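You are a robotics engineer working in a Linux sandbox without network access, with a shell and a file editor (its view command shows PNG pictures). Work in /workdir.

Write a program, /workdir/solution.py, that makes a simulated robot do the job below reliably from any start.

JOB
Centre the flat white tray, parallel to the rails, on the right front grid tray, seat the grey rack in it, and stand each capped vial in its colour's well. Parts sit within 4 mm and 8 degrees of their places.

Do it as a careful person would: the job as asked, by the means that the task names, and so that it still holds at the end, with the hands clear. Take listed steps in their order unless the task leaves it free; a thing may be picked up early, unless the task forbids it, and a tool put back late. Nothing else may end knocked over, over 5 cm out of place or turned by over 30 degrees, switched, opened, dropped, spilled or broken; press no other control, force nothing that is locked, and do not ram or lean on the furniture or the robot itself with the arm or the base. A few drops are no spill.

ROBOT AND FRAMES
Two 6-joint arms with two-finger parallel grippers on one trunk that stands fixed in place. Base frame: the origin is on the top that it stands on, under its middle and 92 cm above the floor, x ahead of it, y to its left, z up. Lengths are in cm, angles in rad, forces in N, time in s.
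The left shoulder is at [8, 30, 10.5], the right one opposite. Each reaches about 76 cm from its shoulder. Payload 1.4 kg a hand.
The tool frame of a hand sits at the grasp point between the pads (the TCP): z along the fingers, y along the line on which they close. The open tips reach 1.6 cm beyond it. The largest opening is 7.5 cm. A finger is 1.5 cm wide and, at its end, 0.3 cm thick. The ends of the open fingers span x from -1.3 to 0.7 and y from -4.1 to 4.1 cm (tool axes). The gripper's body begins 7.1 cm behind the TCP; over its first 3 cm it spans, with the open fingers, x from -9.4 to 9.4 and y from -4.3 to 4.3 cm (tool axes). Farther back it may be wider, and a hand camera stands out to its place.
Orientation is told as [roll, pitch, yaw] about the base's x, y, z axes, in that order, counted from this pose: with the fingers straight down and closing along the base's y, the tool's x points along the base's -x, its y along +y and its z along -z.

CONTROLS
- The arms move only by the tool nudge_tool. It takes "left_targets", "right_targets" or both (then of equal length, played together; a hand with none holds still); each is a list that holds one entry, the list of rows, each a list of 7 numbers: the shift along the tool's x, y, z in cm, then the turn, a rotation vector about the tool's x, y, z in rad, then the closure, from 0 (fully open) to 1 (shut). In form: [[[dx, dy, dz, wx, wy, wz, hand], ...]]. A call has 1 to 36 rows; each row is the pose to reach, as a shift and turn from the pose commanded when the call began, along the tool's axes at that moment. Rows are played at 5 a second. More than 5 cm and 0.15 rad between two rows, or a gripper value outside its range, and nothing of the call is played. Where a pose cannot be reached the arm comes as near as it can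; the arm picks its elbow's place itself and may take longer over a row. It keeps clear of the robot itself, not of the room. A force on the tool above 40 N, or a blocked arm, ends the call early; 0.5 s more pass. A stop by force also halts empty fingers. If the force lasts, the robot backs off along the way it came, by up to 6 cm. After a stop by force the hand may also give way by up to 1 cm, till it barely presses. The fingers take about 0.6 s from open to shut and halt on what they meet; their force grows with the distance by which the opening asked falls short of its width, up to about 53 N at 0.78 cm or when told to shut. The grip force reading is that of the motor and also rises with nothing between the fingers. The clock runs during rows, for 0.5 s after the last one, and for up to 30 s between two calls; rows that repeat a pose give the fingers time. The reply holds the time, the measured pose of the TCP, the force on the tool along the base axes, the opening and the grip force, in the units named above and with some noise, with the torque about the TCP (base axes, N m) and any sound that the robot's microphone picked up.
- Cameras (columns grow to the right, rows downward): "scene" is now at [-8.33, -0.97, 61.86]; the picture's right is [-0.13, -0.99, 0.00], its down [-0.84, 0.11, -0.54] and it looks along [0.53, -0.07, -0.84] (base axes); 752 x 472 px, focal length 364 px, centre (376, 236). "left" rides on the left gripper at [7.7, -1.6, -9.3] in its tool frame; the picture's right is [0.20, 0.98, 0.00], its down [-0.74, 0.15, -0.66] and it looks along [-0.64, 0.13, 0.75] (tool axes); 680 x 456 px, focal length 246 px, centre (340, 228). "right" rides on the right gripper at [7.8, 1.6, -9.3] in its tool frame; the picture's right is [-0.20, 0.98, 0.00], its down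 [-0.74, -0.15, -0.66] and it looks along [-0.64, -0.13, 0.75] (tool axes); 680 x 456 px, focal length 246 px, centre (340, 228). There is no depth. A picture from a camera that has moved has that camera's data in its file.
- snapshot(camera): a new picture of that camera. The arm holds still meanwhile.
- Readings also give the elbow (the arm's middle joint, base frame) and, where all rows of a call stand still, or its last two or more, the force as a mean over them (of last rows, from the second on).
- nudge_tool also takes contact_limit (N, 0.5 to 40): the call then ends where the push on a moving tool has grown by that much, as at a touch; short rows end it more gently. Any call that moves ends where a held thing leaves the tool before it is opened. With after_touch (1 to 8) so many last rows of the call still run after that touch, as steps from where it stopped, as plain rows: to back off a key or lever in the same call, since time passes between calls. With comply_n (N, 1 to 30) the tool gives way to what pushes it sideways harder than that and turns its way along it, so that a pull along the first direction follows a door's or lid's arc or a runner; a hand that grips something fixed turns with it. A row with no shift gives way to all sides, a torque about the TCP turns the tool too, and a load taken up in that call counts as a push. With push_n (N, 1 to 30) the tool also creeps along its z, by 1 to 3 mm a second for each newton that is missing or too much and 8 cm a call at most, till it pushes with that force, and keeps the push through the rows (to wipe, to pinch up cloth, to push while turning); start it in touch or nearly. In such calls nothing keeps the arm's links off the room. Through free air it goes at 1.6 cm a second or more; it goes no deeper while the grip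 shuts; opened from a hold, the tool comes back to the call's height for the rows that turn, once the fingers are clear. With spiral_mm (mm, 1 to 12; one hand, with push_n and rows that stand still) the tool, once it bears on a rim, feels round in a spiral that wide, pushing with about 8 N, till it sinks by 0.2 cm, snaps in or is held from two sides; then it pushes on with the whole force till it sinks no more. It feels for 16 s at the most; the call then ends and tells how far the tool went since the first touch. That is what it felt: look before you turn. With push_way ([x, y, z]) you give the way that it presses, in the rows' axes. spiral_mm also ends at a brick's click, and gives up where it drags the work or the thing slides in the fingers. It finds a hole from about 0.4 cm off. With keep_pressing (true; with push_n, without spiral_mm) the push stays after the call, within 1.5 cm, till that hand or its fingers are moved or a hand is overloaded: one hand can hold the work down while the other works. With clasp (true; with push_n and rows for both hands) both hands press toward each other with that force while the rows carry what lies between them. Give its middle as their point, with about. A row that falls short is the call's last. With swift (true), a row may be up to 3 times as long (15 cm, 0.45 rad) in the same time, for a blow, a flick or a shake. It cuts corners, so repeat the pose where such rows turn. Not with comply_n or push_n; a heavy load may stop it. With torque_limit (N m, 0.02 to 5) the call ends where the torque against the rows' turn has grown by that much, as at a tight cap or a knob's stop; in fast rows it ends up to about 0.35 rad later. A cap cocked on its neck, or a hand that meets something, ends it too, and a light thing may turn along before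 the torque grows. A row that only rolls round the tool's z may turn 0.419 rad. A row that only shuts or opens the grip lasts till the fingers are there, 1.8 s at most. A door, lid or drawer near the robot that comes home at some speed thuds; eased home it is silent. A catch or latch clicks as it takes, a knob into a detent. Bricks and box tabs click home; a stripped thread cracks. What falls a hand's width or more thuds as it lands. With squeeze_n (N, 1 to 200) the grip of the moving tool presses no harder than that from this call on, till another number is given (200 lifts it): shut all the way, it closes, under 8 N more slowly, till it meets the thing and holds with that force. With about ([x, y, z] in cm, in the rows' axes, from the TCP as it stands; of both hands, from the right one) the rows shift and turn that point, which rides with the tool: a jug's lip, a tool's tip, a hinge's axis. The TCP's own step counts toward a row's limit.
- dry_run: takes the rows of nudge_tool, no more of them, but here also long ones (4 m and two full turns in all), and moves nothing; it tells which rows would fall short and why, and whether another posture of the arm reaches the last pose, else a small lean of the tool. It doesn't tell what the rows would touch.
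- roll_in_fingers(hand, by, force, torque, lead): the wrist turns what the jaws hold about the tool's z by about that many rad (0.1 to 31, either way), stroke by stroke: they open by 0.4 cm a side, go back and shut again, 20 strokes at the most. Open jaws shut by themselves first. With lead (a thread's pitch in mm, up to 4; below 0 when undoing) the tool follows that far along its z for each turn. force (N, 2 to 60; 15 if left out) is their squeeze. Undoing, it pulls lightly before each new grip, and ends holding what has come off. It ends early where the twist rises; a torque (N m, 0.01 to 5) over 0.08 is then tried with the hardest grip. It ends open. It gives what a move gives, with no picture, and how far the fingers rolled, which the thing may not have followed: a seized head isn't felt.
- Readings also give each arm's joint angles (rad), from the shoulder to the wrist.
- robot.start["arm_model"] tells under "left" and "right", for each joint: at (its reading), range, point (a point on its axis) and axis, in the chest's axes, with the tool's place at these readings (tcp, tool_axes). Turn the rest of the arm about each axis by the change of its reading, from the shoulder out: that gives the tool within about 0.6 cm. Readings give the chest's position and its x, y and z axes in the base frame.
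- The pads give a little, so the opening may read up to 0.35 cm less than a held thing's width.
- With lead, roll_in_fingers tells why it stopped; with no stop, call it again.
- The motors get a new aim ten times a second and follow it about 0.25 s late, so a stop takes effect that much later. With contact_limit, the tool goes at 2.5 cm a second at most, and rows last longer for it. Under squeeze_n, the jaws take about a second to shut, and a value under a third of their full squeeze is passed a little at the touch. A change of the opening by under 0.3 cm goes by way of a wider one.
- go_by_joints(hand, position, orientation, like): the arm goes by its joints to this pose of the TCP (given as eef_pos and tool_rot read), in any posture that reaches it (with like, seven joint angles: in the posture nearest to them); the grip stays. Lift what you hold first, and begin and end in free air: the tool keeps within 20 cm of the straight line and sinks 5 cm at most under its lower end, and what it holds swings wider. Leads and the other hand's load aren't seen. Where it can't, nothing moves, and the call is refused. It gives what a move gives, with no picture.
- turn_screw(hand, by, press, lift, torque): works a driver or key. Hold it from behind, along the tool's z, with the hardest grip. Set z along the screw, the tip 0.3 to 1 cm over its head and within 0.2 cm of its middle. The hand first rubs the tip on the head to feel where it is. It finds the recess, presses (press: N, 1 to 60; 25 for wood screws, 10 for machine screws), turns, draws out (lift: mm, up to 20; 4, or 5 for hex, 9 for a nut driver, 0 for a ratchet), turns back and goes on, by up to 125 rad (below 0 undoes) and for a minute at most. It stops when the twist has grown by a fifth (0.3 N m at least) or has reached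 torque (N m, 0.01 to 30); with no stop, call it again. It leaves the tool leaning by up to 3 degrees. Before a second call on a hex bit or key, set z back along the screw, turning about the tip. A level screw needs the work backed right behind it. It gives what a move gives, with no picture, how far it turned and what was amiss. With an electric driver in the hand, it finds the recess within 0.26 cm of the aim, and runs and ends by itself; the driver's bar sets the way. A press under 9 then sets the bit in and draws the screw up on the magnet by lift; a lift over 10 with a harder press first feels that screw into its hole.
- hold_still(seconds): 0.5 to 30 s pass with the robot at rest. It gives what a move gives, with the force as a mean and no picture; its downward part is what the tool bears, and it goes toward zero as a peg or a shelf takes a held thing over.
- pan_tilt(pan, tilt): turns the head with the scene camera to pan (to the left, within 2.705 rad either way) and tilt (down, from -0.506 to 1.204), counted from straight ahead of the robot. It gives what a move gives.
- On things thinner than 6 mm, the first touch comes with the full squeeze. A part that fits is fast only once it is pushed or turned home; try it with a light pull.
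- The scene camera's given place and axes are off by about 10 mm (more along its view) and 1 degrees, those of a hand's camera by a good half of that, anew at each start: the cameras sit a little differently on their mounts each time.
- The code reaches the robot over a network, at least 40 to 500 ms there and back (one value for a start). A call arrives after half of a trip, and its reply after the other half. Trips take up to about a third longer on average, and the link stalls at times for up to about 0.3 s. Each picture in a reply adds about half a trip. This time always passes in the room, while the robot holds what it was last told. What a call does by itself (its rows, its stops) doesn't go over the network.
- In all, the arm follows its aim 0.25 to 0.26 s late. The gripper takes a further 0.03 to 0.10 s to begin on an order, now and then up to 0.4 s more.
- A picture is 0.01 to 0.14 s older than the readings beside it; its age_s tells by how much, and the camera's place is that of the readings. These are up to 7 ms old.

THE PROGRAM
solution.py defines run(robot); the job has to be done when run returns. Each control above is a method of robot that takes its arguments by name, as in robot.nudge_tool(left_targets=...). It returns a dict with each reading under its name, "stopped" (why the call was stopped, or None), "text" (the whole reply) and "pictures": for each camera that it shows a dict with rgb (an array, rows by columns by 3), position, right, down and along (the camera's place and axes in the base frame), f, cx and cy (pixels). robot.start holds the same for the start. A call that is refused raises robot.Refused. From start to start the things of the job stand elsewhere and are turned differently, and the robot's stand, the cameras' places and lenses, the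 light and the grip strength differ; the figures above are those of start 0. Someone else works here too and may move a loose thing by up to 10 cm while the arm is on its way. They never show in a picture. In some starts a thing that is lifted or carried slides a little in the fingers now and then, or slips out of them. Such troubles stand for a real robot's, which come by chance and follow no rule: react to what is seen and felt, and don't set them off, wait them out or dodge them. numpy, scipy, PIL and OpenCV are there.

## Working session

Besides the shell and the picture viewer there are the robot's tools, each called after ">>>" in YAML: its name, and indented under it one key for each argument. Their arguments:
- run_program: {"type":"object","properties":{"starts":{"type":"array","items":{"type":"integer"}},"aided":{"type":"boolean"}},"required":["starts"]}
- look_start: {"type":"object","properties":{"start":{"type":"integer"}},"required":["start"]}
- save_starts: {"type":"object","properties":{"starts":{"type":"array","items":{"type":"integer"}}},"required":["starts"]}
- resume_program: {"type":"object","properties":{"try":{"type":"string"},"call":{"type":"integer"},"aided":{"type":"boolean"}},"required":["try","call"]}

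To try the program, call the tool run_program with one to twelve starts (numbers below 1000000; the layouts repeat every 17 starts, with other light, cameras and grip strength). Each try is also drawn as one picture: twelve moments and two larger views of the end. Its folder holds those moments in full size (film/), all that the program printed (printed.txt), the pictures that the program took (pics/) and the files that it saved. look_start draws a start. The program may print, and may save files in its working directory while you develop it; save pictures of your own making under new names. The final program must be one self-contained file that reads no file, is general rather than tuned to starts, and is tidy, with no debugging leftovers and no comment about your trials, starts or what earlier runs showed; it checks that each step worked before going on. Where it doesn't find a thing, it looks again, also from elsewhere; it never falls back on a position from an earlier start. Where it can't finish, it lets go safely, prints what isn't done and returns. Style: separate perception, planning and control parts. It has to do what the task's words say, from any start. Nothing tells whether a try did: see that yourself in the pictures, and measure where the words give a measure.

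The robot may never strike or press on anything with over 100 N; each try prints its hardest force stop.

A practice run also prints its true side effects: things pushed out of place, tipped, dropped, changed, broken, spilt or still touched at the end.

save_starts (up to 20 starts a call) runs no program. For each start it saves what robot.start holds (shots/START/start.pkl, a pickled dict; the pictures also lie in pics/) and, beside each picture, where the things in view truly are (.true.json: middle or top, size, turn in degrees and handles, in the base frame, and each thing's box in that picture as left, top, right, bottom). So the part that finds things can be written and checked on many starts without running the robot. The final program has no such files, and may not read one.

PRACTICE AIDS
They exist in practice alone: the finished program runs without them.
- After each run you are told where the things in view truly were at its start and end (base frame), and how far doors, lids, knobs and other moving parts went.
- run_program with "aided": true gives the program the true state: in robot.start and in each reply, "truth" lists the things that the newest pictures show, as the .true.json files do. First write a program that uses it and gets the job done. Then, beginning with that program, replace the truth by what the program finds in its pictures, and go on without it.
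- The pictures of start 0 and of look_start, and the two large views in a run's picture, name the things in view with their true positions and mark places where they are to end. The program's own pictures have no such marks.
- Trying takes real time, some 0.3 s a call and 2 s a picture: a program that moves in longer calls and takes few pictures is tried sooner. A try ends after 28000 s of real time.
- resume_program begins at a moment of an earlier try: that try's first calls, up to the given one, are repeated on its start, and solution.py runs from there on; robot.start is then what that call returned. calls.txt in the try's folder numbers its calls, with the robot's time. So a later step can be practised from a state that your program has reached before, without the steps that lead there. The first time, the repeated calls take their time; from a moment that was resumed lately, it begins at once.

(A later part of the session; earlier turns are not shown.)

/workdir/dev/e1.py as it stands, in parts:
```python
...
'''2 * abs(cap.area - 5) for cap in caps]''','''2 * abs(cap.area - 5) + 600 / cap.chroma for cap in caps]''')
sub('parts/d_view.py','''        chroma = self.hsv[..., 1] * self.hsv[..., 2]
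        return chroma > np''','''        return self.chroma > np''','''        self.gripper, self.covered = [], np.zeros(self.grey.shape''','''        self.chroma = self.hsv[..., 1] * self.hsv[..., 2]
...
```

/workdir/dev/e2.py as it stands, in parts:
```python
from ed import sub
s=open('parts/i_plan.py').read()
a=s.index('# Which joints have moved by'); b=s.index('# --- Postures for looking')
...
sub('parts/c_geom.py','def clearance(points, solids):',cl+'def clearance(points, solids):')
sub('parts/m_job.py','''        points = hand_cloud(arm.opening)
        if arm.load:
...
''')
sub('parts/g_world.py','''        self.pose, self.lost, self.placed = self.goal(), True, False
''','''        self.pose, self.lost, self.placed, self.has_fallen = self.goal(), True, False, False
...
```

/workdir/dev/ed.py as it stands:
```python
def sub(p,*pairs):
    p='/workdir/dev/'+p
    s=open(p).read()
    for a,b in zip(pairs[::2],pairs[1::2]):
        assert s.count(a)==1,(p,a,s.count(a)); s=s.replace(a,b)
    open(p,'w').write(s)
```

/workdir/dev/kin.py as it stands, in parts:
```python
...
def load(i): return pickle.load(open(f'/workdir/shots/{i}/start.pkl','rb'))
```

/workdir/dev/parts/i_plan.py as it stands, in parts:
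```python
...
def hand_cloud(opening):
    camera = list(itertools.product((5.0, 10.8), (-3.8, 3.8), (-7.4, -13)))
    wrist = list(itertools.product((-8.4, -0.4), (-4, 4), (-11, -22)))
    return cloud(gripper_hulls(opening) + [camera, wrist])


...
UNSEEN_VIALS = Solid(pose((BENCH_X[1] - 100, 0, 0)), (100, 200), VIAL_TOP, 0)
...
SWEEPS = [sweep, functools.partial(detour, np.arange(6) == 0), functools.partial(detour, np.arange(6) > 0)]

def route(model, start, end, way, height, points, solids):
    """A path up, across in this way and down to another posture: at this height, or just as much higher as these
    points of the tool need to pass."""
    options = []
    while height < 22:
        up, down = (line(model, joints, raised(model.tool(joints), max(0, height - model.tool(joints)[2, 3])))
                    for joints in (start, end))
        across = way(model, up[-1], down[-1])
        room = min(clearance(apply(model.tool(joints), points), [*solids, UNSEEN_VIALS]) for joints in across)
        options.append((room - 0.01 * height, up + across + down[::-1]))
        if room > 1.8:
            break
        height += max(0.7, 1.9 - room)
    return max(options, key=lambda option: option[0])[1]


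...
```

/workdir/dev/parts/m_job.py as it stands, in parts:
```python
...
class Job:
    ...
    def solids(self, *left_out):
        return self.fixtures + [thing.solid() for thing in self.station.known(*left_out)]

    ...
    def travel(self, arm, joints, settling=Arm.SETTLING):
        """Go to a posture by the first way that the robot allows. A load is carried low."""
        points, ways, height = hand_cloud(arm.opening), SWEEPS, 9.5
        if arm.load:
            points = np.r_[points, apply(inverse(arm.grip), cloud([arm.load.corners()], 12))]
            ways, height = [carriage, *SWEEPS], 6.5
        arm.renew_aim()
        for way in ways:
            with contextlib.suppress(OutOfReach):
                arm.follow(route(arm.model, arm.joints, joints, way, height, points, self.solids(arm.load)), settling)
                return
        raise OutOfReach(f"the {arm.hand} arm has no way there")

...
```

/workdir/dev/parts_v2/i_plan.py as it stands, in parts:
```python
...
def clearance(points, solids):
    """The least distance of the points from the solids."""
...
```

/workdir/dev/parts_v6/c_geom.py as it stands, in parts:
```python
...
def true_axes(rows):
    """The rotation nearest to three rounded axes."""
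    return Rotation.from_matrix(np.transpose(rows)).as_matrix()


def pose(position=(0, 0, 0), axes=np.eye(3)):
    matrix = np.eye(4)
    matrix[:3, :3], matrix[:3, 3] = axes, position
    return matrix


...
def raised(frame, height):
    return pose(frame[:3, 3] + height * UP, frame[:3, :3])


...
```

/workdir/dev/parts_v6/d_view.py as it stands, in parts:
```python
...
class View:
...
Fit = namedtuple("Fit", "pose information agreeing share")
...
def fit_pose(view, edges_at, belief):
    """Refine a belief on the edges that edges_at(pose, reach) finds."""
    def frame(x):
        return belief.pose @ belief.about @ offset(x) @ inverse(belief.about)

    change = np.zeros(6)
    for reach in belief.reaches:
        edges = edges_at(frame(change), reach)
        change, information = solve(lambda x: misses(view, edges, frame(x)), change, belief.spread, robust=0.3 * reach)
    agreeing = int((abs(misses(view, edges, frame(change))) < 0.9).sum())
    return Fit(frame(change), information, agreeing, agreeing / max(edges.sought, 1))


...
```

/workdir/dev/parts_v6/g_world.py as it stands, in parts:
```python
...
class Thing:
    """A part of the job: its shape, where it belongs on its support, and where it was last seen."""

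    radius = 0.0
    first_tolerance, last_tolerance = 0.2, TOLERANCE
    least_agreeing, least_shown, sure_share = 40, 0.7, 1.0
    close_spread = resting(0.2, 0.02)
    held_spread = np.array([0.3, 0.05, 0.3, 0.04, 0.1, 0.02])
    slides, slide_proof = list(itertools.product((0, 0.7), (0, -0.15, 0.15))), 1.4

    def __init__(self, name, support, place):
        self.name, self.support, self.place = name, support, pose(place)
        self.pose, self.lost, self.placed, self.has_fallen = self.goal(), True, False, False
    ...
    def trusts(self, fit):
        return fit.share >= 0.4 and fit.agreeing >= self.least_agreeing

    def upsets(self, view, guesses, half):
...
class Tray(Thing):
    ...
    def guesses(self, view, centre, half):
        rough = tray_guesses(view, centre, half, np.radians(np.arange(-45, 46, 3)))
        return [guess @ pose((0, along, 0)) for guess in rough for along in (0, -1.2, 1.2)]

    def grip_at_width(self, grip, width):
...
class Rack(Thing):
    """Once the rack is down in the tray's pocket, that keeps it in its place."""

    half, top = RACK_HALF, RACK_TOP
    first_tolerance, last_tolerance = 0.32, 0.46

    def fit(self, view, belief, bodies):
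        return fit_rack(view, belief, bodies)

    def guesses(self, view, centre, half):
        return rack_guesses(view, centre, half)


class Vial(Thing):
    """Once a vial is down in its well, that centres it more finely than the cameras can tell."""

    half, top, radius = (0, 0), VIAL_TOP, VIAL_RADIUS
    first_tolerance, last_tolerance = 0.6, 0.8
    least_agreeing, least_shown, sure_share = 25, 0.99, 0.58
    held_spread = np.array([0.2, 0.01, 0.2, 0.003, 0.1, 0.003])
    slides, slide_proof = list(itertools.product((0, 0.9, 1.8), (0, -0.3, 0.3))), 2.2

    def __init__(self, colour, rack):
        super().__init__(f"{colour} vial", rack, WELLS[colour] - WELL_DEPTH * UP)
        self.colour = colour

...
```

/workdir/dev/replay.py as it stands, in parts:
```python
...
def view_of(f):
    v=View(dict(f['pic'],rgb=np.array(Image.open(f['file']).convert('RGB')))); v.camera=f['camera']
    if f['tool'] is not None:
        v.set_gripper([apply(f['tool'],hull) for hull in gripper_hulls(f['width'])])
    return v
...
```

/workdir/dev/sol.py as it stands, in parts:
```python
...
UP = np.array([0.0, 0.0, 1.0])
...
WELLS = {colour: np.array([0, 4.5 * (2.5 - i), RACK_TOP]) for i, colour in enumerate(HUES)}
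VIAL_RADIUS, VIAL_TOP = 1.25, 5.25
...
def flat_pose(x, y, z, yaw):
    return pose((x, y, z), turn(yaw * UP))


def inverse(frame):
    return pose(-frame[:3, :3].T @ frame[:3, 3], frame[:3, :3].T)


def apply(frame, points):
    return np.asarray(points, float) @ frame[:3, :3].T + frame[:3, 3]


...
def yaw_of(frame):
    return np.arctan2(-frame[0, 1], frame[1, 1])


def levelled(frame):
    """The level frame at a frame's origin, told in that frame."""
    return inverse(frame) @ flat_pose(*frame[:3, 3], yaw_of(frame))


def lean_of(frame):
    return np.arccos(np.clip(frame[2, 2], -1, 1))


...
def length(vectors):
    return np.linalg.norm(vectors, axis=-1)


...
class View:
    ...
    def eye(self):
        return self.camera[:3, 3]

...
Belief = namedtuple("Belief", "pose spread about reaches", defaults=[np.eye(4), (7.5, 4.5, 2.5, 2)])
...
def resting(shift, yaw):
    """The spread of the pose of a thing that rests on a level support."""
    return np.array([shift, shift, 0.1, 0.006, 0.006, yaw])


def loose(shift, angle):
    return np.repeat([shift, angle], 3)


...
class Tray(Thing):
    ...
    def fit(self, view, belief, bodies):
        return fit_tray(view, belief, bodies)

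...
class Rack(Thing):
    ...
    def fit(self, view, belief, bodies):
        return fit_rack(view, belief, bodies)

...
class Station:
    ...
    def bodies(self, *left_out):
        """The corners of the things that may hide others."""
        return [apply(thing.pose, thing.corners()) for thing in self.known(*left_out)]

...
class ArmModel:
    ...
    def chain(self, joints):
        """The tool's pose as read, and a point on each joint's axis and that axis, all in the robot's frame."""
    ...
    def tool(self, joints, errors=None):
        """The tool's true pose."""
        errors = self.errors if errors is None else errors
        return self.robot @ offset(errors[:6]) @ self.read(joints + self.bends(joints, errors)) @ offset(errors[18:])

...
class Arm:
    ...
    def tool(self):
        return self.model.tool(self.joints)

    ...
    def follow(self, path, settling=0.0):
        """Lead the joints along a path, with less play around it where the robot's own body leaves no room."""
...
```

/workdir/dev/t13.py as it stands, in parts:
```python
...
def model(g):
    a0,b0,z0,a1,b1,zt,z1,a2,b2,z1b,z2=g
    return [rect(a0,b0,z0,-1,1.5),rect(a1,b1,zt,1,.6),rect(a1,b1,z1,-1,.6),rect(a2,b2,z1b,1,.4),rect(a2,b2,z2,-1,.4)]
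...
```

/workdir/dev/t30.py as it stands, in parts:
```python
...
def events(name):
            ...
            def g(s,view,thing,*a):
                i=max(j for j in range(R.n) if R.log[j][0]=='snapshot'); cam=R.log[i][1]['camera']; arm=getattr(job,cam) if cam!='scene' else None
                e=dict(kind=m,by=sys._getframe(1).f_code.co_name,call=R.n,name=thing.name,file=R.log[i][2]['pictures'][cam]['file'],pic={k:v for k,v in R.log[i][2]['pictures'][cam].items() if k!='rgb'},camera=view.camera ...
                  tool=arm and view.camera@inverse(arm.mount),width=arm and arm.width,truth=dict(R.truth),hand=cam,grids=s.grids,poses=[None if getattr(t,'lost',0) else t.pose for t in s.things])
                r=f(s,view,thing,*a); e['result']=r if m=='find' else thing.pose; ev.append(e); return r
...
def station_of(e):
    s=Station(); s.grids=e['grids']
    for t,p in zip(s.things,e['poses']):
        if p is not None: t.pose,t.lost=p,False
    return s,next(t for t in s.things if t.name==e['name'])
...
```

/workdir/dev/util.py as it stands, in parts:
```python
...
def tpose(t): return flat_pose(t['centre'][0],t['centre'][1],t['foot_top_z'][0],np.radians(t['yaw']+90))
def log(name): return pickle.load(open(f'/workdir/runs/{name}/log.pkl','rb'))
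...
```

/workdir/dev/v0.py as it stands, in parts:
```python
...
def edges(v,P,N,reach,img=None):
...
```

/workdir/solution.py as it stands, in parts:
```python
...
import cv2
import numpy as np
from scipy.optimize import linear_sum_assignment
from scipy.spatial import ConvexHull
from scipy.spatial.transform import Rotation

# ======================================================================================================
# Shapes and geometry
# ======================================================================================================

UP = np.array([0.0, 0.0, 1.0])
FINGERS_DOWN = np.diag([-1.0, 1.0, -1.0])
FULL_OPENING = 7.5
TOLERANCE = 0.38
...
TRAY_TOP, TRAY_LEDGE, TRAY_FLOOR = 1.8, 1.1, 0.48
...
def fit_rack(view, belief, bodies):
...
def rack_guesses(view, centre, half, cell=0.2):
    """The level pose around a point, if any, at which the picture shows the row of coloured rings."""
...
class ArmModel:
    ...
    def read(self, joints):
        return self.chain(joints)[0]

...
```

```bash
cd /workdir/dev; cat > t72.py <<'E'
from t30 import *
rows=[]
for name in sys.argv[2:]:
    E=events(name); prior=None; chain={}
    for i,e in enumerate(E):
        if e['name']=='grey rack' and e['by']!='goal_in' : prior=None if e['kind']=='follow_held' else prior
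        if e['kind']=='track' and e['by']=='goal_in':
            if prior is None: prior=e['poses'][1]; chain={}
            s,rack=station_of(e); h=E[i-1]; held=h['kind']=='follow_held' and h['call']==e['call']
            if not held:
                h=next((x for x in E[i:] if x['call']==e['call'] and 'vial' in x['name']),None)
                if h is None or h['result'] is None: continue
            col=h['name'].split()[0]; T=e['truth']
            if col not in T or T[col]['tilt']>5: continue
            true=np.array(T[col]['centre'])-apply(tpose(T['grey']),WELLS[col]); vial=apply(h['result'],2.625*UP)
            if length(true[:2])>2: continue
            def err(P): return vial-apply(P,WELLS[col])-true
            out=[err(e['result'])]; v=view_of(e); g=s.fit(v); F=g.pose if g else np.eye(4); info=[]
            flat=flat_pose(*prior[:2,3],3.3,yaw_of(prior))
            for k,(P,sp) in enumerate([(F@prior,resting(0.3,0.01)),(prior,loose(0.3,0.01)),(F@prior,np.array([.15,.15,.05,.003,.003,.006])),(F@flat,np.array([.15,.15,.03,.002,.002,.006])),(F@chain.get(4,prior),resting(0.3,0.01)),(F@prior,np.array([.05,.05,.03,.002,.002,.003]))]):
                f=rack.fit(v,Belief(P,sp,levelled(P)),s.bodies(rack)); out.append(err(f.pose)); chain[k]=inverse(F)@f.pose; info.append((f.agreeing,f.share))
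            out.append(err(F@prior))
            rows.append((name,e['call'],col,held,g and (g.agreeing,g.share),np.array(out),np.array(info)))
pickle.dump(rows,open(sys.argv[1],'wb'))
E
(python3 t72.py /tmp/r1.pkl 018_start17 018_start22 018_start23 018_start26 018_start27 018_start29 021_start28 021_start35 028_start125 028_start121 & python3 t72.py /tmp/r2.pkl 021_start37 021_start40 024_start41 024_start42 024_start47 024_start50 024_start52 024_start62 028_start124; wait)
cat > t73.py <<'E'
from util import *
R=pickle.load(open('/tmp/r1.pkl','rb'))+pickle.load(open('/tmp/r2.pkl','rb'))
np.set_printoptions(precision=3)
for held in (True,False):
    X=np.array([r[5] for r in R if r[3]==held]); print(held,len(X),'no grid',sum(r[4] is None for r in R if r[3]==held))
    for k in range(X.shape[1]): print(k,'mean',X[:,k].mean(0),'sd',X[:,k].std(0),'xy pct',np.percentile(length(X[:,k,:2]),[50,90,98,100]),'z',np.percentile(abs(X[:,k,2]),[90,98,100]))
for r in R:
    if length(r[5][:,:2]).max()>0.4 or r[6][:,0].min()<60: print(r[:5],length(r[5][:,:2]).round(2),r[6][0],r[6][2])
E
python3 t73.py
```

```text
True 227 no grid 14
0 mean [ 0.038  0.022 -0.07 ] sd [0.126 0.149 0.135] xy pct [0.093 0.181 0.539 1.451] z [0.152 0.394 1.137]
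1 mean [ 0.034  0.015 -0.066] sd [0.068 0.103 0.076] xy pct [0.09  0.164 0.351 0.661] z [0.141 0.343 0.411]
2 mean [ 0.034  0.016 -0.064] sd [0.068 0.102 0.075] xy pct [0.091 0.164 0.348 0.645] z [0.139 0.341 0.407]
3 mean [ 0.036  0.015 -0.07 ] sd [0.069 0.106 0.076] xy pct [0.092 0.165 0.353 0.69 ] z [0.146 0.347 0.416]
4 mean [ 0.035  0.017 -0.061] sd [0.069 0.105 0.079] xy pct [0.092 0.166 0.355 0.698] z [0.137 0.344 0.419]
5 mean [ 0.033  0.021 -0.071] sd [0.179 0.136 0.127] xy pct [0.092 0.179 0.511 1.97 ] z [0.152 0.377 1.027]
6 mean [ 0.037  0.015 -0.074] sd [0.071 0.108 0.077] xy pct [0.095 0.17  0.354 0.708] z [0.148 0.348 0.42 ]
7 mean [ 0.002  0.003 -0.086] sd [0.097 0.113 0.079] xy pct [0.106 0.211 0.333 0.669] z [0.159 0.357 0.435]
False 104 no grid 8
0 mean [ 0.002  0.009 -0.008] sd [0.082 0.089 0.074] xy pct [0.077 0.135 0.254 0.599] z [0.093 0.161 0.463]
1 mean [ 0.006  0.011 -0.018] sd [0.078 0.077 0.058] xy pct [0.08  0.135 0.238 0.593] z [0.092 0.155 0.163]
2 mean [ 0.005  0.012 -0.014] sd [0.078 0.077 0.058] xy pct [0.078 0.136 0.251 0.593] z [0.09  0.151 0.18 ]
3 mean [ 0.007  0.011 -0.022] sd [0.078 0.079 0.058] xy pct [0.081 0.139 0.217 0.596] z [0.095 0.16  0.162]
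4 mean [ 0.003  0.011 -0.009] sd [0.077 0.081 0.061] xy pct [0.081 0.141 0.191 0.644] z [0.09  0.144 0.205]
5 mean [-0.116  0.012 -0.008] sd [1.322 0.12  0.15 ] xy pct [ 0.079  0.145  0.602 13.49 ] z [0.104 0.3   1.194]
6 mean [ 0.008  0.014 -0.02 ] sd [0.087 0.097 0.062] xy pct [0.08  0.146 0.253 0.677] z [0.102 0.16  0.203]
7 mean [-0.043 -0.008 -0.029] sd [0.119 0.121 0.07 ] xy pct [0.11  0.207 0.452 0.796] z [0.112 0.162 0.254]
('018_start17', 319, 'green', True, (192, 0.5549132947976878)) [0.15 0.15 0.14 0.16 0.15 0.15 0.17 0.21] [50.  1.] [50.  1.]
('018_start23', 303, 'purple', True, (51, 0.5204081632653061)) [0.18 0.2  0.19 0.2  0.19 0.18 0.2  0.22] [48.  1.] [48.  1.]
('018_start23', 311, 'purple', False, None) [0.01 0.03 0.03 0.03 0.03 0.02 0.04 0.13] [55.  1.] [55.  1.]
('021_start28', 275, 'purple', True, None) [0.09 0.1  0.09 0.1  0.1  0.1  0.1  0.02] [58.  1.] [58.  1.]
('028_start125', 293, 'orange', True, (165, 0.6133828996282528)) [0.12 0.12 0.11 0.13 0.12 0.12 0.13 0.1 ] [56.  1.] [56.  1.]
('028_start125', 389, 'blue', True, (138, 0.46464646464646464)) [0.04 0.04 0.04 0.05 0.05 0.04 0.06 0.12] [61.  1.] [61.     0.984]
('028_start125', 430, 'purple', True, None) [0.07 0.05 0.05 0.05 0.06 0.05 0.06 0.17] [40.  1.] [40.  1.]
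('028_start125', 433, 'purple', True, (48, 0.48)) [0.04 0.03 0.05 0.03 0.04 0.04 0.05 0.19] [31.  1.] [31.  1.]
('028_start125', 542, 'purple', True, None) [0.1  0.05 0.05 0.05 0.09 0.06 0.05 0.12] [37.  1.] [37.  1.]
('028_start125', 592, 'yellow', True, (171, 0.4609164420485175)) [0.03 0.04 0.03 0.04 0.03 0.03 0.04 0.15] [55.  1.] [55.  1.]
('028_start125', 595, 'yellow', True, None) [0.11 0.12 0.12 0.12 0.12 0.12 0.12 0.19] [34.  1.] [34.  1.]
('028_start125', 648, 'purple', True, None) [0.19 0.1  0.1  0.11 0.13 0.1  0.1  0.2 ] [39.  1.] [38.  1.]
('028_start121', 422, 'orange', False, None) [0.25 0.24 0.25 0.22 0.09 0.24 0.68 0.7 ] [120.   1.] [119.   1.]
('028_start121', 632, 'purple', False, (130, 0.5579399141630901)) [0.54 0.04 0.03 0.05 0.02 0.37 0.07 0.15] [127.      0.992] [126.      0.984]
('028_start121', 659, 'purple', True, (121, 0.5020746887966805)) [0.75 0.09 0.08 0.12 0.1  0.59 0.16 0.29] [151.      0.981] [152.      0.981]
('028_start121', 662, 'purple', True, (133, 0.5)) [0.74 0.07 0.05 0.12 0.13 1.97 0.2  0.31] [130.      0.963] [132.      0.964]
('028_start121', 677, 'purple', False, (132, 0.5972850678733032)) [ 0.07  0.07  0.07  0.07  0.08 13.49  0.09  0.3 ] [138.      0.979] [138.      0.979]
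('021_start40', 303, 'blue', True, None) [0.09 0.09 0.09 0.09 0.09 0.09 0.08 0.07] [56.  1.] [56.  1.]
('021_start40', 314, 'blue', False, None) [0.07 0.08 0.08 0.08 0.08 0.07 0.08 0.18] [59.  1.] [60.  1.]
('021_start40', 384, 'purple', True, (76, 0.46060606060606063)) [0.1  0.09 0.1  0.1  0.1  0.1  0.1  0.15] [58.  1.] [58.  1.]
('021_start40', 386, 'purple', True, (76, 0.4720496894409938)) [0.12 0.13 0.12 0.14 0.14 0.12 0.15 0.14] [47.  1.] [46.     0.979]
('021_start40', 393, 'purple', False, (73, 0.453416149068323)) [0.07 0.07 0.07 0.06 0.06 0.07 0.06 0.32] [51.  1.] [51.  1.]
('021_start40', 413, 'yellow', True, (193, 0.5273224043715847)) [0.01 0.01 0.   0.01 0.01 0.01 0.02 0.15] [44.  1.] [44.  1.]
('024_start41', 519, 'purple', True, (172, 0.5227963525835866)) [0.13 0.12 0.12 0.13 0.12 0.12 0.12 0.06] [56.  1.] [56.  1.]
('024_start41', 522, 'purple', True, (169, 0.5264797507788161)) [0.05 0.05 0.04 0.04 0.03 0.04 0.03 0.14] [50.  1.] [50.  1.]
('024_start41', 709, 'green', False, None) [0.11 0.11 0.11 0.11 0.11 0.13 0.11 0.46] [200.      0.995] [200.      0.995]
('024_start42', 540, 'red', True, (204, 0.9107142857142857)) [0.41 0.41 0.42 0.42 0.41 0.4  0.44 0.46] [114.      0.966] [113.      0.958]
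('024_start47', 425, 'green', True, (192, 0.5565217391304348)) [0.41 0.41 0.41 0.41 0.41 0.41 0.41 0.38] [97.  1.] [97.  1.]
('024_start47', 533, 'purple', True, None) [0.09 0.09 0.09 0.09 0.09 0.09 0.09 0.07] [55.  1.] [55.  1.]
('024_start47', 548, 'purple', False, (81, 0.5126582278481012)) [0.13 0.12 0.13 0.12 0.12 0.1  0.12 0.12] [58.  1.] [58.  1.]
('024_start62', 708, 'yellow', True, None) [0.64 0.66 0.64 0.69 0.7  0.65 0.71 0.67] [109.   1.] [109.   1.]
('024_start62', 727, 'yellow', False, None) [0.6  0.59 0.59 0.6  0.64 0.62 0.65 0.8 ] [112.   1.] [111.      0.991]
('028_start124', 636, 'green', True, (162, 0.5276872964169381)) [0.44 0.04 0.03 0.03 0.03 0.44 0.03 0.04] [201.      0.995] [201.      0.995]
('028_start124', 653, 'green', True, (160, 0.5211726384364821)) [1.45 0.05 0.06 0.05 0.06 1.44 0.06 0.07] [204.   1.] [203.   1.]
('028_start124', 656, 'green', True, (147, 0.5404411764705882)) [1.38 0.11 0.11 0.11 0.11 1.29 0.11 0.12] [203.   1.] [203.   1.]
('028_start124', 673, 'green', False, (148, 0.4884488448844885)) [0.05 0.06 0.06 0.06 0.05 1.08 0.05 0.07] [189.   1.] [189.   1.]
```

```bash
cd /workdir/dev; sed -n 1,75p parts/c_geom.py; python3 -c "
from t30 import *
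for n in ('028_start121','028_start124','025_start114','024_start62'):
  E=events(n)
  for k in ('rack','tray','purple','yellow'): print(n,k,' '.join('%d'%np.log10(1e-17+abs(e['result'][:3,:3]@e['result'][:3,:3].T-np.eye(3)).max()) for e in E if k in e['name'] and e['result'] is not None))"
```

```text
class Trouble(Exception):
    """A step did not go as planned."""


class OutOfReach(Trouble):
    """The robot, which keeps clear of itself, does not make a move."""


def turn(vector):
    return cv2.Rodrigues(np.array(vector, float))[0]


def turn_vector(matrix):
    return Rotation.from_matrix(matrix[:3, :3]).as_rotvec()


def true_axes(rows):
    """The rotation nearest to three rounded axes."""
    return Rotation.from_matrix(np.transpose(rows)).as_matrix()


def pose(position=(0, 0, 0), axes=np.eye(3)):
    matrix = np.eye(4)
    matrix[:3, :3], matrix[:3, 3] = axes, position
    return matrix


def flat_pose(x, y, z, yaw):
    return pose((x, y, z), turn(yaw * UP))


def inverse(frame):
    return pose(-frame[:3, :3].T @ frame[:3, 3], frame[:3, :3].T)


def apply(frame, points):
    return np.asarray(points, float) @ frame[:3, :3].T + frame[:3, 3]


def moved(frame, change):
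    """The frame shifted by change[:3] and turned about its own origin by change[3:], along the outer axes."""
    return pose(frame[:3, 3] + change[:3], turn(change[3:]) @ frame[:3, :3])


def offset(change):
    return pose(change[:3], turn(change[3:]))


def change_between(start, end):
    return np.r_[end[:3, 3] - start[:3, 3], turn_vector(end[:3, :3] @ start[:3, :3].T)]


def gap(start, end, lever=8.0):
    """How far two poses lie apart; their turn counts as seen at the end of a lever."""
    change = change_between(start, end)
    return max(length(change[:3]), lever * length(change[3:]))


def raised(frame, height):
    return pose(frame[:3, 3] + height * UP, frame[:3, :3])


def at_height(frame, height):
    return raised(frame, height - frame[2, 3])


def yaw_of(frame):
    return np.arctan2(-frame[0, 1], frame[1, 1])


def levelled(frame):
    """The level frame at a frame's origin, told in that frame."""
    return inverse(frame) @ flat_pose(*frame[:3, 3], yaw_of(frame))

028_start121 rack -15 -15 -14 -14 -13 -13 -12 -12 -11 -11 -10 -10 -9 -9 -8 -8 -7 -7 -6 -6 -6 -5 -5 -4 -4 -3 -3 -2 -2 -1 -1 0 0 0 -15 -15 -16
028_start121 tray -15 -15 -14 -14 -13 -13 -12 -12 -11 -15 -14 -14 -13 -13 -12 -12 -11 -11 -15 -15 -15 -14 -13 -13 -12 -12 -11 -15 -15 -15
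028_start121 purple -15 -15 -15 -15 -15 -15 -14 -14 -13 -13 -12 -12 -11 -11 -11 -10 -10 -10 -9 -9 -8 -8 -7 -7
028_start121 yellow -15 -15 -15 -14 -14 -13 -13 -12 -12 -11 -11
028_start124 rack -16 -15 -15 -14 -14 -13 -13 -12 -12 -15 -15 -15 -15 -15 -14 -14 -13 -13 -12 -12 -11 -11 -10 -10 -9 -9 -8 -8 -7 -7 -6 -6 -5 -5 -4 -4 -3 -3 -2 -2 -1 -1 0 0 0 -15 -15
028_start124 tray -16 -16 -15 -15 -14 -13 -13 -12 -12 -11 -11 -10 -10 -9 -9 -9 -8 -7 -7 -15 -15 -15 -15 -15 -14 -14 -13 -13 -12 -12 -11 -11 -15 -15
028_start124 purple -15 -16 -15 -15 -15 -15 -15
028_start124 yellow -16 -15 -15 -16 -15 -15 -14 -14 -13 -13 -13 -12 -12
025_start114 rack -16 -15 -15 -15 -14 -13 -13 -12 -12 -12 -12 -12 -12 -12 -12 -12 -12 -12 -12 -12 -12 -12 -12 -12 -12 -12 -12 -12 -12
025_start114 tray -15 -15 -16 -15 -14 -13 -13 -12 -12 -12 -15 -15 -15 -14 -13 -13 -12 -12 -12 -12 -12
025_start114 purple -16 -15 -15 -16 -16 -15 -15 -14 -14 -13 -12 -12 -12 -12
025_start114 yellow -15 -15 -15 -15 -14 -14 -13 -13 -12 -15 -15 -15 -15 -15 -15 -15 -15 -15 -15
024_start62 rack -15 -15 -15 -15 -14 -14 -13 -13 -12 -12 -12 -12 -12 -12 -12 -12 -12 -12 -12 -12 -12 -12 -12 -12 -12 -12 -12 -12 -16
024_start62 tray -15 -15 -15 -15 -14 -13 -13 -12 -12 -12 -12 -12 -12 -12 -11 -10 -10 -9 -15 -15 -15 -15 -14 -13 -13 -12 -12 -15 -16 -15 -15 -14 -13 -13 -12 -12 -15 -15 -15
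024_start62 purple -15 -15 -15 -15 -15 -15 -15 -14 -13 -13 -12 -12 -12 -12
024_start62 yellow -16 -15 -15 -15 -15 -15 -15 -15 -15 -15 -15 -16 -15 -15 -15 -15 -15 -14 -13 -13 -12 -12 -12 -12
```

```bash
cd /workdir/dev; python3 - <<'E'
from ed import sub
sub('parts/d_view.py','''    return Fit(frame(change), information, agreeing, agreeing / max(edges.sought, 1))
''','''    return Fit(trued(frame(change)), information, agreeing, agreeing / max(edges.sought, 1))
''')
sub('parts/c_geom.py','''def flat_pose(x, y, z, yaw):''','''def trued(frame):
    """The frame without the rounding errors that would grow from one fit to the next."""
    return pose(frame[:3, 3], true_axes(frame[:3, :3].T))


def flat_pose(x, y, z, yaw):''')
sub('parts/g_world.py','''        return fit_rack(view, belief, bodies)

''','''        return fit_rack(view, belief, bodies)

    def trusts(self, fit):
        """Vials may hide most of the rings; what shows of them then has to agree nearly throughout."""
        return super().trusts(fit) or (self.placed and fit.share > 0.85 and fit.agreeing >= 12)

''','''        return [guess @ pose((0, along, 0)) for guess in rough for along in (0, -1.2, 1.2)]
''','''        racks_in_it = rack_guesses(view, centre + TRAY_FLOOR * UP, half) if centre[2] else []
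        return ([guess @ pose((0, along, 0)) for guess in rough for along in (0, -1.2, 1.2)]
                + [raised(rack, -TRAY_FLOOR) for rack in racks_in_it])
''')
E
bash build.sh; python3 - <<'E'
from util import *
st,calls=log('028_start124'); rows=calls[208][1]['right_targets']
open('/workdir/solution.py','w').write(f'''
ROWS={rows[0]}
def show(r):
    print(r["time"],r["right_eef_pos"],r["right_joint angles"],r["stopped"],[(t["name"][:4],t["centre"],t["yaw"]) for t in r["truth"] if t["name"][:4] in ("flat","grey")], r["text"][:300])
def run(robot):
    show(robot.nudge_tool(right_targets=[ROWS[:12]]))
''')
print(np.array(rows[0])[:14]); print(calls[208][2]['text'][:600])
E
```

```text
[[ 0.09 -0.33  0.46 -0.    0.   -0.    0.  ]
 [ 0.23 -0.19  0.54 -0.01  0.01  0.01  0.  ]
 [-0.8   0.11 -1.41  0.02 -0.01  0.    0.  ]
 [-0.8   0.11 -1.41  0.02 -0.01  0.    0.  ]
 [-0.45 -0.29 -0.92  0.03 -0.01  0.01  0.  ]
 [-0.05 -0.35 -1.21  0.05 -0.01  0.04  0.  ]
 [ 0.25 -0.19 -1.44  0.07 -0.    0.08  0.  ]
 [ 0.63  0.03 -1.76  0.1  -0.    0.13  0.  ]
 [ 1.09  0.32 -2.14  0.14 -0.    0.19  0.  ]
 [ 1.59  0.66 -2.57  0.18  0.    0.27  0.  ]
 [ 2.14  1.05 -3.04  0.22  0.    0.35  0.  ]
 [ 2.7   1.5  -3.55  0.27  0.01  0.44  0.  ]
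 [ 3.28  1.98 -4.07  0.32  0.01  0.54  0.  ]
 [ 3.84  2.49 -4.62  0.37  0.01  0.64  0.  ]]
time: 350.5
left_eef_pos: [30.32, 48.59, 18.46]
left_tool_rot: [0.001, -0.143, 0.642]
left_wrist_force: [0.6, -0.3, 0.7]
left_ft_torque: [0.03, 0.0, -0.01]
left_width: 7.51
left_grip_force: 0.1
left_joint angles: [-0.651, 0.195, 0.0, 1.356, 1.445, 1.573, -0.01]
left_elbow: [12.04, 34.3, 36.5]
right_eef_pos: [40.96, -13.77, 13.29]
right_tool_rot: [-0.015, -0.323, -0.03]
right_wrist_force: [0.1, 0.2, 0.0]
right_ft_torque: [0.05, 0.02, 0.0]
right_width: 7.47
right_grip_force: 0.0
right_joint angles: [0.454, 0.328, 0.0, 1.401, 1.133, 1.733, 0.463]
right_elbow: [15.39, -25.31, 35.55]
right joints a
```

>>> resume_program:
  try: "028_start124"
  call: 208
  aided: true

```text
start 124: the program ran to its end; ended at 346 s after 1 calls; force stops 0; side effects: none; picture: runs/029_start124/film.png
truly, at the start (base frame, cm): flat white tray middle [46.3, -42.0, 0.9], turned -90.0 degrees; grey sample rack middle [15.5, -21.1, 1.2], turned -90.0 degrees; green-capped vial middle [13.6, 12.9, 2.6], turned -116.0 degrees; red-capped vial middle [13.2, 1.9, 2.6], turned -21.0 degrees; purple-capped vial middle [21.0, 10.5, 2.6], turned -96.0 degrees; yellow-capped vial middle [20.7, 2.3, 2.6], turned 1.0 degrees; blue-capped vial middle [21.8, -4.7, 2.6], turned -77.0 degrees; orange-capped vial middle [25.6, -13.8, 2.6], turned -89.0 degrees; lane stop peg middle [37.0, 35.5, 0.8], slid to 0.0 (shut 0.0, open 2.5); central grid tray middle [46.6, -12.6, 1.4], turned -90.0 degrees; left grid tray middle [46.6, 9.6, 1.4], turned -90.0 degrees; glass vial middle [64.3, 28.1, 1.9], turned -151.0 degrees; glass vial middle [64.3, 31.3, 1.9], turned 172.0 degrees; glass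 vial middle [64.3, 34.6, 1.9], turned 135.0 degrees; glass vial middle [67.9, 28.1, 1.9], turned 71.0 degrees; glass vial middle [67.9, 31.3, 1.9], turned 34.0 degrees
truly, at the end (base frame, cm): flat white tray middle [45.4, -13.6, 3.7], turned -83.0 degrees; grey sample rack middle [45.2, -13.8, 4.5], turned -83.0 degrees; green-capped vial middle [13.6, 12.9, 2.6], turned -116.0 degrees; red-capped vial middle [13.2, 1.9, 2.6], turned -21.0 degrees; purple-capped vial middle [21.0, 10.5, 2.6], turned -96.0 degrees; yellow-capped vial middle [20.7, 2.3, 2.6], turned 1.0 degrees; blue-capped vial middle [21.8, -4.7, 2.6], turned -77.0 degrees; orange-capped vial middle [25.6, -13.8, 2.6], turned -89.0 degrees; central grid tray middle [46.6, -12.6, 1.4], turned -90.0 degrees; left grid tray middle [46.6, 9.6, 1.4], turned -90.0 degrees; lane stop peg middle [37.0, 35.5, 0.8], slid to 0.0 (shut 0.0, open 2.5); side grid tray middle [71.6, -17.9, -0.3], turned -90.0 degrees; glass vial middle [64.3, 28.1, 1.9], turned -151.0 degrees; glass vial middle [64.3, 34.6, 1.9], turned 135.0 degrees; glass vial middle [64.3, 31.3, 1.9], turned 172.0 degrees; glass vial middle [67.9, 28.1, 1.9], turned 71.0 degrees
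truly, parts that move: lane stop peg slides from 0 (shut) to 25 (open) mm: 0 at the start, 0 to 0 on the way, 0 at the end; infeed switch turns from 0 (shut) to 60 (open) degrees: 0 at the start, 0 to 0 on the way, 0 at the end; outfeed switch turns from 0 (shut) to 60 (open) degrees: 0 at the start, 0 to 0 on the way, 0 at the end; main switch turns from 0 (shut) to 60 (open) degrees: 60 at the start, 60 to 60 on the way, 60 at the end; fill button slides from 0 (shut) to 4 (open) mm: -0 at the start, -0 to -0 on the way, -0 at the end; reset button slides from 0 (shut) to 4 (open) mm: -0 at the start, -0 to -0 on the way, -0 at the end
345.9 [45.73, -6.52, 9.81] [0.471, 0.613, 0.0, 1.133, 1.087, 1.262, -0.546] None [('flat', [45.4, -13.6, 3.7], -83.0), ('grey', [45.2, -13.8, 4.5], -83.0)] time: 345.9
left_eef_pos: [30.3, 48.6, 18.46]
left_tool_rot: [0.002, -0.143, 0.641]
left_wrist_force: [-0.1, 0.0, 1.1]
left_ft_torque: [-0.01, -0.01, -0.05]
left_width: 7.51
left_grip_force: 0.0
left_joint angles: [-0.651, 0.195, 0.0, 1.356, 1.445, 1.573, -0.01]
left_elbow: [11.72, 34.37, 36.4]
righ
```

```bash
cd /workdir; python3 - <<'E'
s=open('solution.py').read().split('def show')[0]
s+='''
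import numpy as np
from scipy.spatial.transform import Rotation as R
def show(r):
    print(r["time"],r["right_eef_pos"],r["right_joint angles"],r["right_wrist_force"],[(t["name"][:4],t["centre"],t["yaw"]) for t in r["truth"] if t["name"][:4] in ("grey",)])
def rel(a,b):
    A=R.from_rotvec(a[3:6]); return [*A.inv().apply(np.subtract(b[:3],a[:3])),*(A.inv()*R.from_rotvec(b[3:6])).as_rotvec(),b[6]]
def run(robot):
    a=[0]*7
    for b in ROWS[:12]:
        show(robot.nudge_tool(right_targets=[[[float(x) for x in rel(a,b)]]])); a=b
'''
open('solution.py','w').write(s)
E
```

```text
(no output)
```

>>> resume_program:
  try: "028_start124"
  call: 208
  aided: true

```text
start 124: the program ran to its end; ended at 352 s after 12 calls; force stops 0; side effects: none; picture: runs/030_start124/film.png
truly, at the start (base frame, cm): flat white tray middle [46.3, -42.0, 0.9], turned -90.0 degrees; grey sample rack middle [15.5, -21.1, 1.2], turned -90.0 degrees; green-capped vial middle [13.6, 12.9, 2.6], turned -116.0 degrees; red-capped vial middle [13.2, 1.9, 2.6], turned -21.0 degrees; purple-capped vial middle [21.0, 10.5, 2.6], turned -96.0 degrees; yellow-capped vial middle [20.7, 2.3, 2.6], turned 1.0 degrees; blue-capped vial middle [21.8, -4.7, 2.6], turned -77.0 degrees; orange-capped vial middle [25.6, -13.8, 2.6], turned -89.0 degrees; lane stop peg middle [37.0, 35.5, 0.8], slid to 0.0 (shut 0.0, open 2.5); central grid tray middle [46.6, -12.6, 1.4], turned -90.0 degrees; left grid tray middle [46.6, 9.6, 1.4], turned -90.0 degrees; glass vial middle [64.3, 28.1, 1.9], turned -151.0 degrees; glass vial middle [64.3, 31.3, 1.9], turned 172.0 degrees; glass vial middle [64.3, 34.6, 1.9], turned 135.0 degrees; glass vial middle [67.9, 28.1, 1.9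], turned 71.0 degrees; glass vial middle [67.9, 31.3, 1.9], turned 34.0 degrees
truly, at the end (base frame, cm): flat white tray middle [46.7, -12.5, 3.7], turned -90.0 degrees; grey sample rack middle [46.6, -12.6, 4.5], turned -89.0 degrees; green-capped vial middle [13.6, 12.9, 2.6], turned -116.0 degrees; red-capped vial middle [13.2, 1.9, 2.6], turned -21.0 degrees; purple-capped vial middle [21.0, 10.5, 2.6], turned -96.0 degrees; yellow-capped vial middle [20.7, 2.3, 2.6], turned 1.0 degrees; blue-capped vial middle [21.8, -4.7, 2.6], turned -77.0 degrees; orange-capped vial middle [25.6, -13.8, 2.6], turned -89.0 degrees; central grid tray middle [46.6, -12.6, 1.4], turned -90.0 degrees; left grid tray middle [46.6, 9.6, 1.4], turned -90.0 degrees; lane stop peg middle [37.0, 35.5, 0.8], slid to 0.0 (shut 0.0, open 2.5); side grid tray middle [71.6, -17.9, -0.3], turned -90.0 degrees; glass vial middle [64.3, 28.1, 1.9], turned -151.0 degrees; glass vial middle [64.3, 34.6, 1.9], turned 135.0 degrees; glass vial middle [67.9, 28.1, 1.9], turned 71.0 degrees; glass vial middle [64.3, 31.3, 1.9], turned 172.0 degrees
truly, parts that move: lane stop peg slides from 0 (shut) to 25 (open) mm: 0 at the start, 0 to 0 on the way, 0 at the end
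343.7 [47.33, -3.2, 8.21] [0.487, 0.965, 0.0, 0.578, 1.456, 1.094, -0.998] [1.2, 0.2, -0.5] [('grey', [46.6, -12.6, 4.5], -89.0)]
344.5 [47.34, -3.18, 8.21] [0.487, 0.97, 0.0, 0.571, 1.461, 1.094, -1.0] [0.1, -0.3, -0.2] [('grey', [46.6, -12.6, 4.5], -89.0)]
345.2 [47.38, -3.25, 8.46] [0.485, 0.976, 0.0, 0.55, 1.473, 1.093, -0.995] [2.5, 2.0, 0.2] [('grey', [46.6, -12.6, 4.5], -89.0)]
346.0 [47.44, -3.21, 8.79] [0.485, 0.976, 0.0, 0.536, 1.482, 1.093, -0.991] [4.2, 2.3, 0.1] [('grey', [46.6, -12.6, 4.5], -89.0)]
346.9 [46.95, -3.47, 8.29] [0.485, 0.949, 0.0, 0.606, 1.454, 1.094, -0.986] [-2.0, -1.6, -2.5] [('grey', [46.6, -12.6, 4.5], -89.0)]
347.6 [47.05, -3.56, 8.55] [0.483, 0.911, 0.0, 0.668, 1.407, 1.101, -0.963] [4.1, 2.7, 1.8] [('grey', [46.6, -12.6, 4.5], -89.0)]
348.4 [46.79, -3.97, 8.41] [0.482, 0.873, 0.0, 0.744, 1.363, 1.114, -0.922] [6.3, 3.1, 2.1] [('grey', [46.6, -12.6, 4.5], -89.0)]
349.2 [46.65, -4.36, 8.72] [0.48, 0.829, 0.0, 0.808, 1.319, 1.134, -0.866] [6.2, 3.9, 0.9] [('grey', [46.6, -12.6, 4.5], -89.0)]
349.9 [46.5, -4.86, 9.05] [0.475, 0.78, 0.0, 0.881, 1.269, 1.154, -0.798] [5.5, 1.8, 1.2] [('grey', [46.6, -12.6, 4.5], -89.0)]
350.7 [46.17, -5.52, 9.3] [0.473, 0.723, 0.0, 0.969, 1.213, 1.189, -0.723] [4.2, 3.6, 1.5] [('grey', [46.6, -12.6, 4.5], -89.0)]
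351.5 [45.76, -6.22, 9.58] [0.469, 0.667, 0.0, 1.051, 1.162, 1.222, -0.635] [4.4, 2.5, 1.2] [('grey', [46.6, -12.6, 4.5], -89.0)]
352.3 [45.45, -6.95, 10.0] [0.468, 0.614, 0.0, 1.121, 1.115, 1.272, -0.529] [4.6, 2.0, 1.6] [('grey', [46.6, -12.6, 4.5], -89.0)]
```

```bash
cd /workdir/dev; python3 - <<'E'
from ed import sub
sub('parts/i_plan.py','''def route(model, start, end, way, height, points, solids):
    """A path up, across in this way and down to another posture: at this height, or just as much higher as these
    points of the tool need to pass."""
''','''def route(model, start, end, way, height, dip, points, solids):
    """A path up, across in this way and down to another posture: at this height, or just as much higher as these
    points of the tool need to pass when the trailing joints let it dip by so much."""
''','''        room = min(clearance(apply(model.tool(joints), points), [*solids, UNSEEN_VIALS]) for joints in across)
''','''        room = min(clearance(apply(model.tool(joints), points) - dip * UP, [*solids, UNSEEN_VIALS])
                   for joints in across)
''')
sub('parts/m_job.py','''        points, ways, height = hand_cloud(arm.opening), SWEEPS, 9.5
''','''        points, ways, height, dip = hand_cloud(arm.opening), SWEEPS, 10.5, 2.0
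''','''            ways, height = [carriage, *SWEEPS], 6.5
''','''            ways, height, dip = [carriage, *SWEEPS], 6.5, 0.8 * (arm.load in self.station.vials)
''','''                arm.follow(route(arm.model, arm.joints, joints, way, height, points, self.solids(arm.load)), settling)
''','''                path = route(arm.model, arm.joints, joints, way, height, dip, points, self.solids(arm.load))
                arm.follow(path, settling)
''')
E
bash build.sh; sed -i 's/s.grids=e\[.grids.\]$/s.grids=e["grids"]; s.rack.placed=e["by"]=="goal_in"/' t30.py; grep -n "placed" t30.py
(timeout 560 python3 t30.py 028_start124 028_start125 024_start41 025_start109 | cut -c1-260 > /tmp/a.txt & timeout 560 python3 t30.py 028_start121 024_start42 024_start62 021_start28| cut -c1-260 > /tmp/b.txt; wait); cat /tmp/a.txt /tmp/b.txt
```

```text
22:    s=Station(); s.grids=e["grids"]; s.rack.placed=e["by"]=="goal_in"
028_start124 210 find locate right white tray old None new [-1.12 -1.    2.8   0.1  -0.26  5.85] (array([-1. , -0.9,  3.7]), 0)
028_start124 214 find survey scene white tray old [-19.08  15.91   3.84  -2.55  81.1   -9.13] new [-1.13 -1.04  2.9  -0.23 -0.45  5.76] (array([-1. , -0.9,  3.7]), 0)
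028_start124 274 find survey scene white tray old [-19.91  21.68   5.08  -1.    80.7   -3.17] new [-1.17 -1.05  2.9  -0.24 -0.34  5.73] (array([-1. , -0.9,  3.7]), 0)
028_start124 278 find survey right white tray old None new [-1.19 -1.01  2.8   0.14 -0.59  5.95] (array([-1. , -0.9,  3.7]), 0)
028_start124 282 find survey right white tray old [  0.5  -19.36   0.24  -0.71 -29.65   0.47] new [-1.39 -0.78  2.8  -0.07 -0.01  5.03] (array([-1. , -0.9,  3.7]), 0)
028_start124 180 0 51
028_start125 203 0 55
024_start41 683 follow_held check_grip right green vial old [-31.87  29.69   2.15  -4.55  -3.33  -0.14] new [-32.1   29.92   2.23  -0.28   0.92  -0.25] (array([-32.1,  29.9,   4.8]), 1)
024_start41 709 find locate right green vial old [-0.13 -2.64  4.13 -0.03 -0.73 -0.28] new [  -0.71   -2.63    4.31    0.59   -0.33 -135.01] (array([-0.1, -2.5,  6.7]), 0)
024_start41 163 0 34
025_start109 121 find survey scene white tray old [  1.03 -29.15   0.15  -0.31 -15.79  -0.13] new [  1.54 -29.22   0.06  -0.26  -0.22  -0.22] None
025_start109 127 find locate right white tray old [  1.81 -29.53  -0.44   0.23 -18.27  -0.05] new [  0.83 -29.59   0.44   0.1  -15.86  -0.38] None
025_start109 127 find notices_moves right orange vial old [-23.41  13.79   0.04   0.12   0.05  -0.  ] new [-23.24  13.6    0.04   0.11   0.06   0.  ] None
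025_start109 599 follow_held check_grip right green vial old [  -0.04   -2.27    8.67   -6.68    1.87 -149.3 ] new [   0.09   -2.27    8.7     0.06    0.05 -149.47] None
025_start109 616 find locate right green vial old [  -0.4    -2.28    4.24    0.19   -0.93 -149.98] new [ 0.03 -2.33  4.1  -0.01 -0.19 -0.  ] None
025_start109 169 0 37
028_start121 177 0 39
024_start42 80 find locate right red vial old [ 0.65  9.97  4.11  0.01  0.04 -0.  ] new None (array([-20.6,  20. ,   2.6]), 0)
024_start42 540 follow_held check_grip left red vial old [-0.12 11.46  6.38 10.42 -3.07 60.44] new [-0.05 11.21  6.67 -0.6  -0.24 60.62] (array([-0.1, 11.4,  9.3]), 2)
024_start42 147 0 32
024_start62 196 0 44
021_start28 381 find locate left blue vial old [  2.54 -11.66   5.18   1.79   9.45  -0.  ] new [  0.33  -7.13   4.03   0.1   -0.15 -89.7 ] (array([-0.1, -6.8,  6.7]), 0)
021_start28 389 find locate right blue vial old [ 47.84 -64.66   0.01  -0.01  -0.03  -0.  ] new None (array([-0.1, -6.8,  6.7]), 0)
021_start28 400 find locate right blue vial old [-19.32 -65.64   0.03   0.06   0.    -0.  ] new None (array([-0.1, -6.8,  6.7]), 0)
021_start28 403 find locate right blue vial old [ 17.02 -64.38  -0.01   0.05   0.08  -0.  ] new None (array([-0.1, -6.8,  6.7]), 0)
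021_start28 412 find locate right blue vial old [-19.67 -65.01   0.09   0.01  -0.04  -0.01] new None (array([-0.1, -6.8,  6.7]), 0)
021_start28 418 find locate right blue vial old [ -22.9  -144.      0.06   -0.03   -0.04    0.  ] new None (array([-0.1, -6.8,  6.7]), 0)
021_start28 427 find locate right blue vial old [-19.41 -65.08   0.06   0.09   0.02   0.01] new None (array([-0.1, -6.8,  6.7]), 0)
021_start28 429 find locate right blue vial old [ 11.38 -39.49  -0.05  -0.04   0.11  -0.  ] new None (array([-0.1, -6.8,  6.7]), 0)
021_start28 433 find locate right blue vial old [ 19.84 -36.02   3.03  -1.29   6.61  -0.  ] new None (array([-0.1, -6.8,  6.7]), 0)
021_start28 441 find locate right blue vial old [ 26.27 -34.1    5.65  57.29  76.28 -57.18] new None (array([-0.1, -6.8,  6.7]), 0)
021_start28 152 0 33
```

```bash
cd /workdir/dev; grep -n -A2 "def lean_of" parts/*.py; python3 - <<'E'
from ed import sub
sub('parts/g_world.py','''    radius = 0.0
''','''    radius, most_lean = 0.0, 0.7
''','''        return fit.share >= 0.4 and fit.agreeing >= self.least_agreeing
''','''        return fit.share >= 0.4 and fit.agreeing >= self.least_agreeing and lean_of(fit.pose) < self.most_lean
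''','''    half, top, radius = (0, 0), VIAL_TOP, VIAL_RADIUS
''','''    half, top, radius, most_lean = (0, 0), VIAL_TOP, VIAL_RADIUS, 2.2
''','first_tolerance, last_tolerance = 0.32, 0.46','first_tolerance, last_tolerance = 0.28, 0.44')
E
bash build.sh dev; awk 'length>120' parts/*.py
```

```text
parts/c_geom.py:82:def lean_of(frame):
parts/c_geom.py-83-    return np.arccos(np.clip(frame[2, 2], -1, 1))
parts/c_geom.py-84-
```

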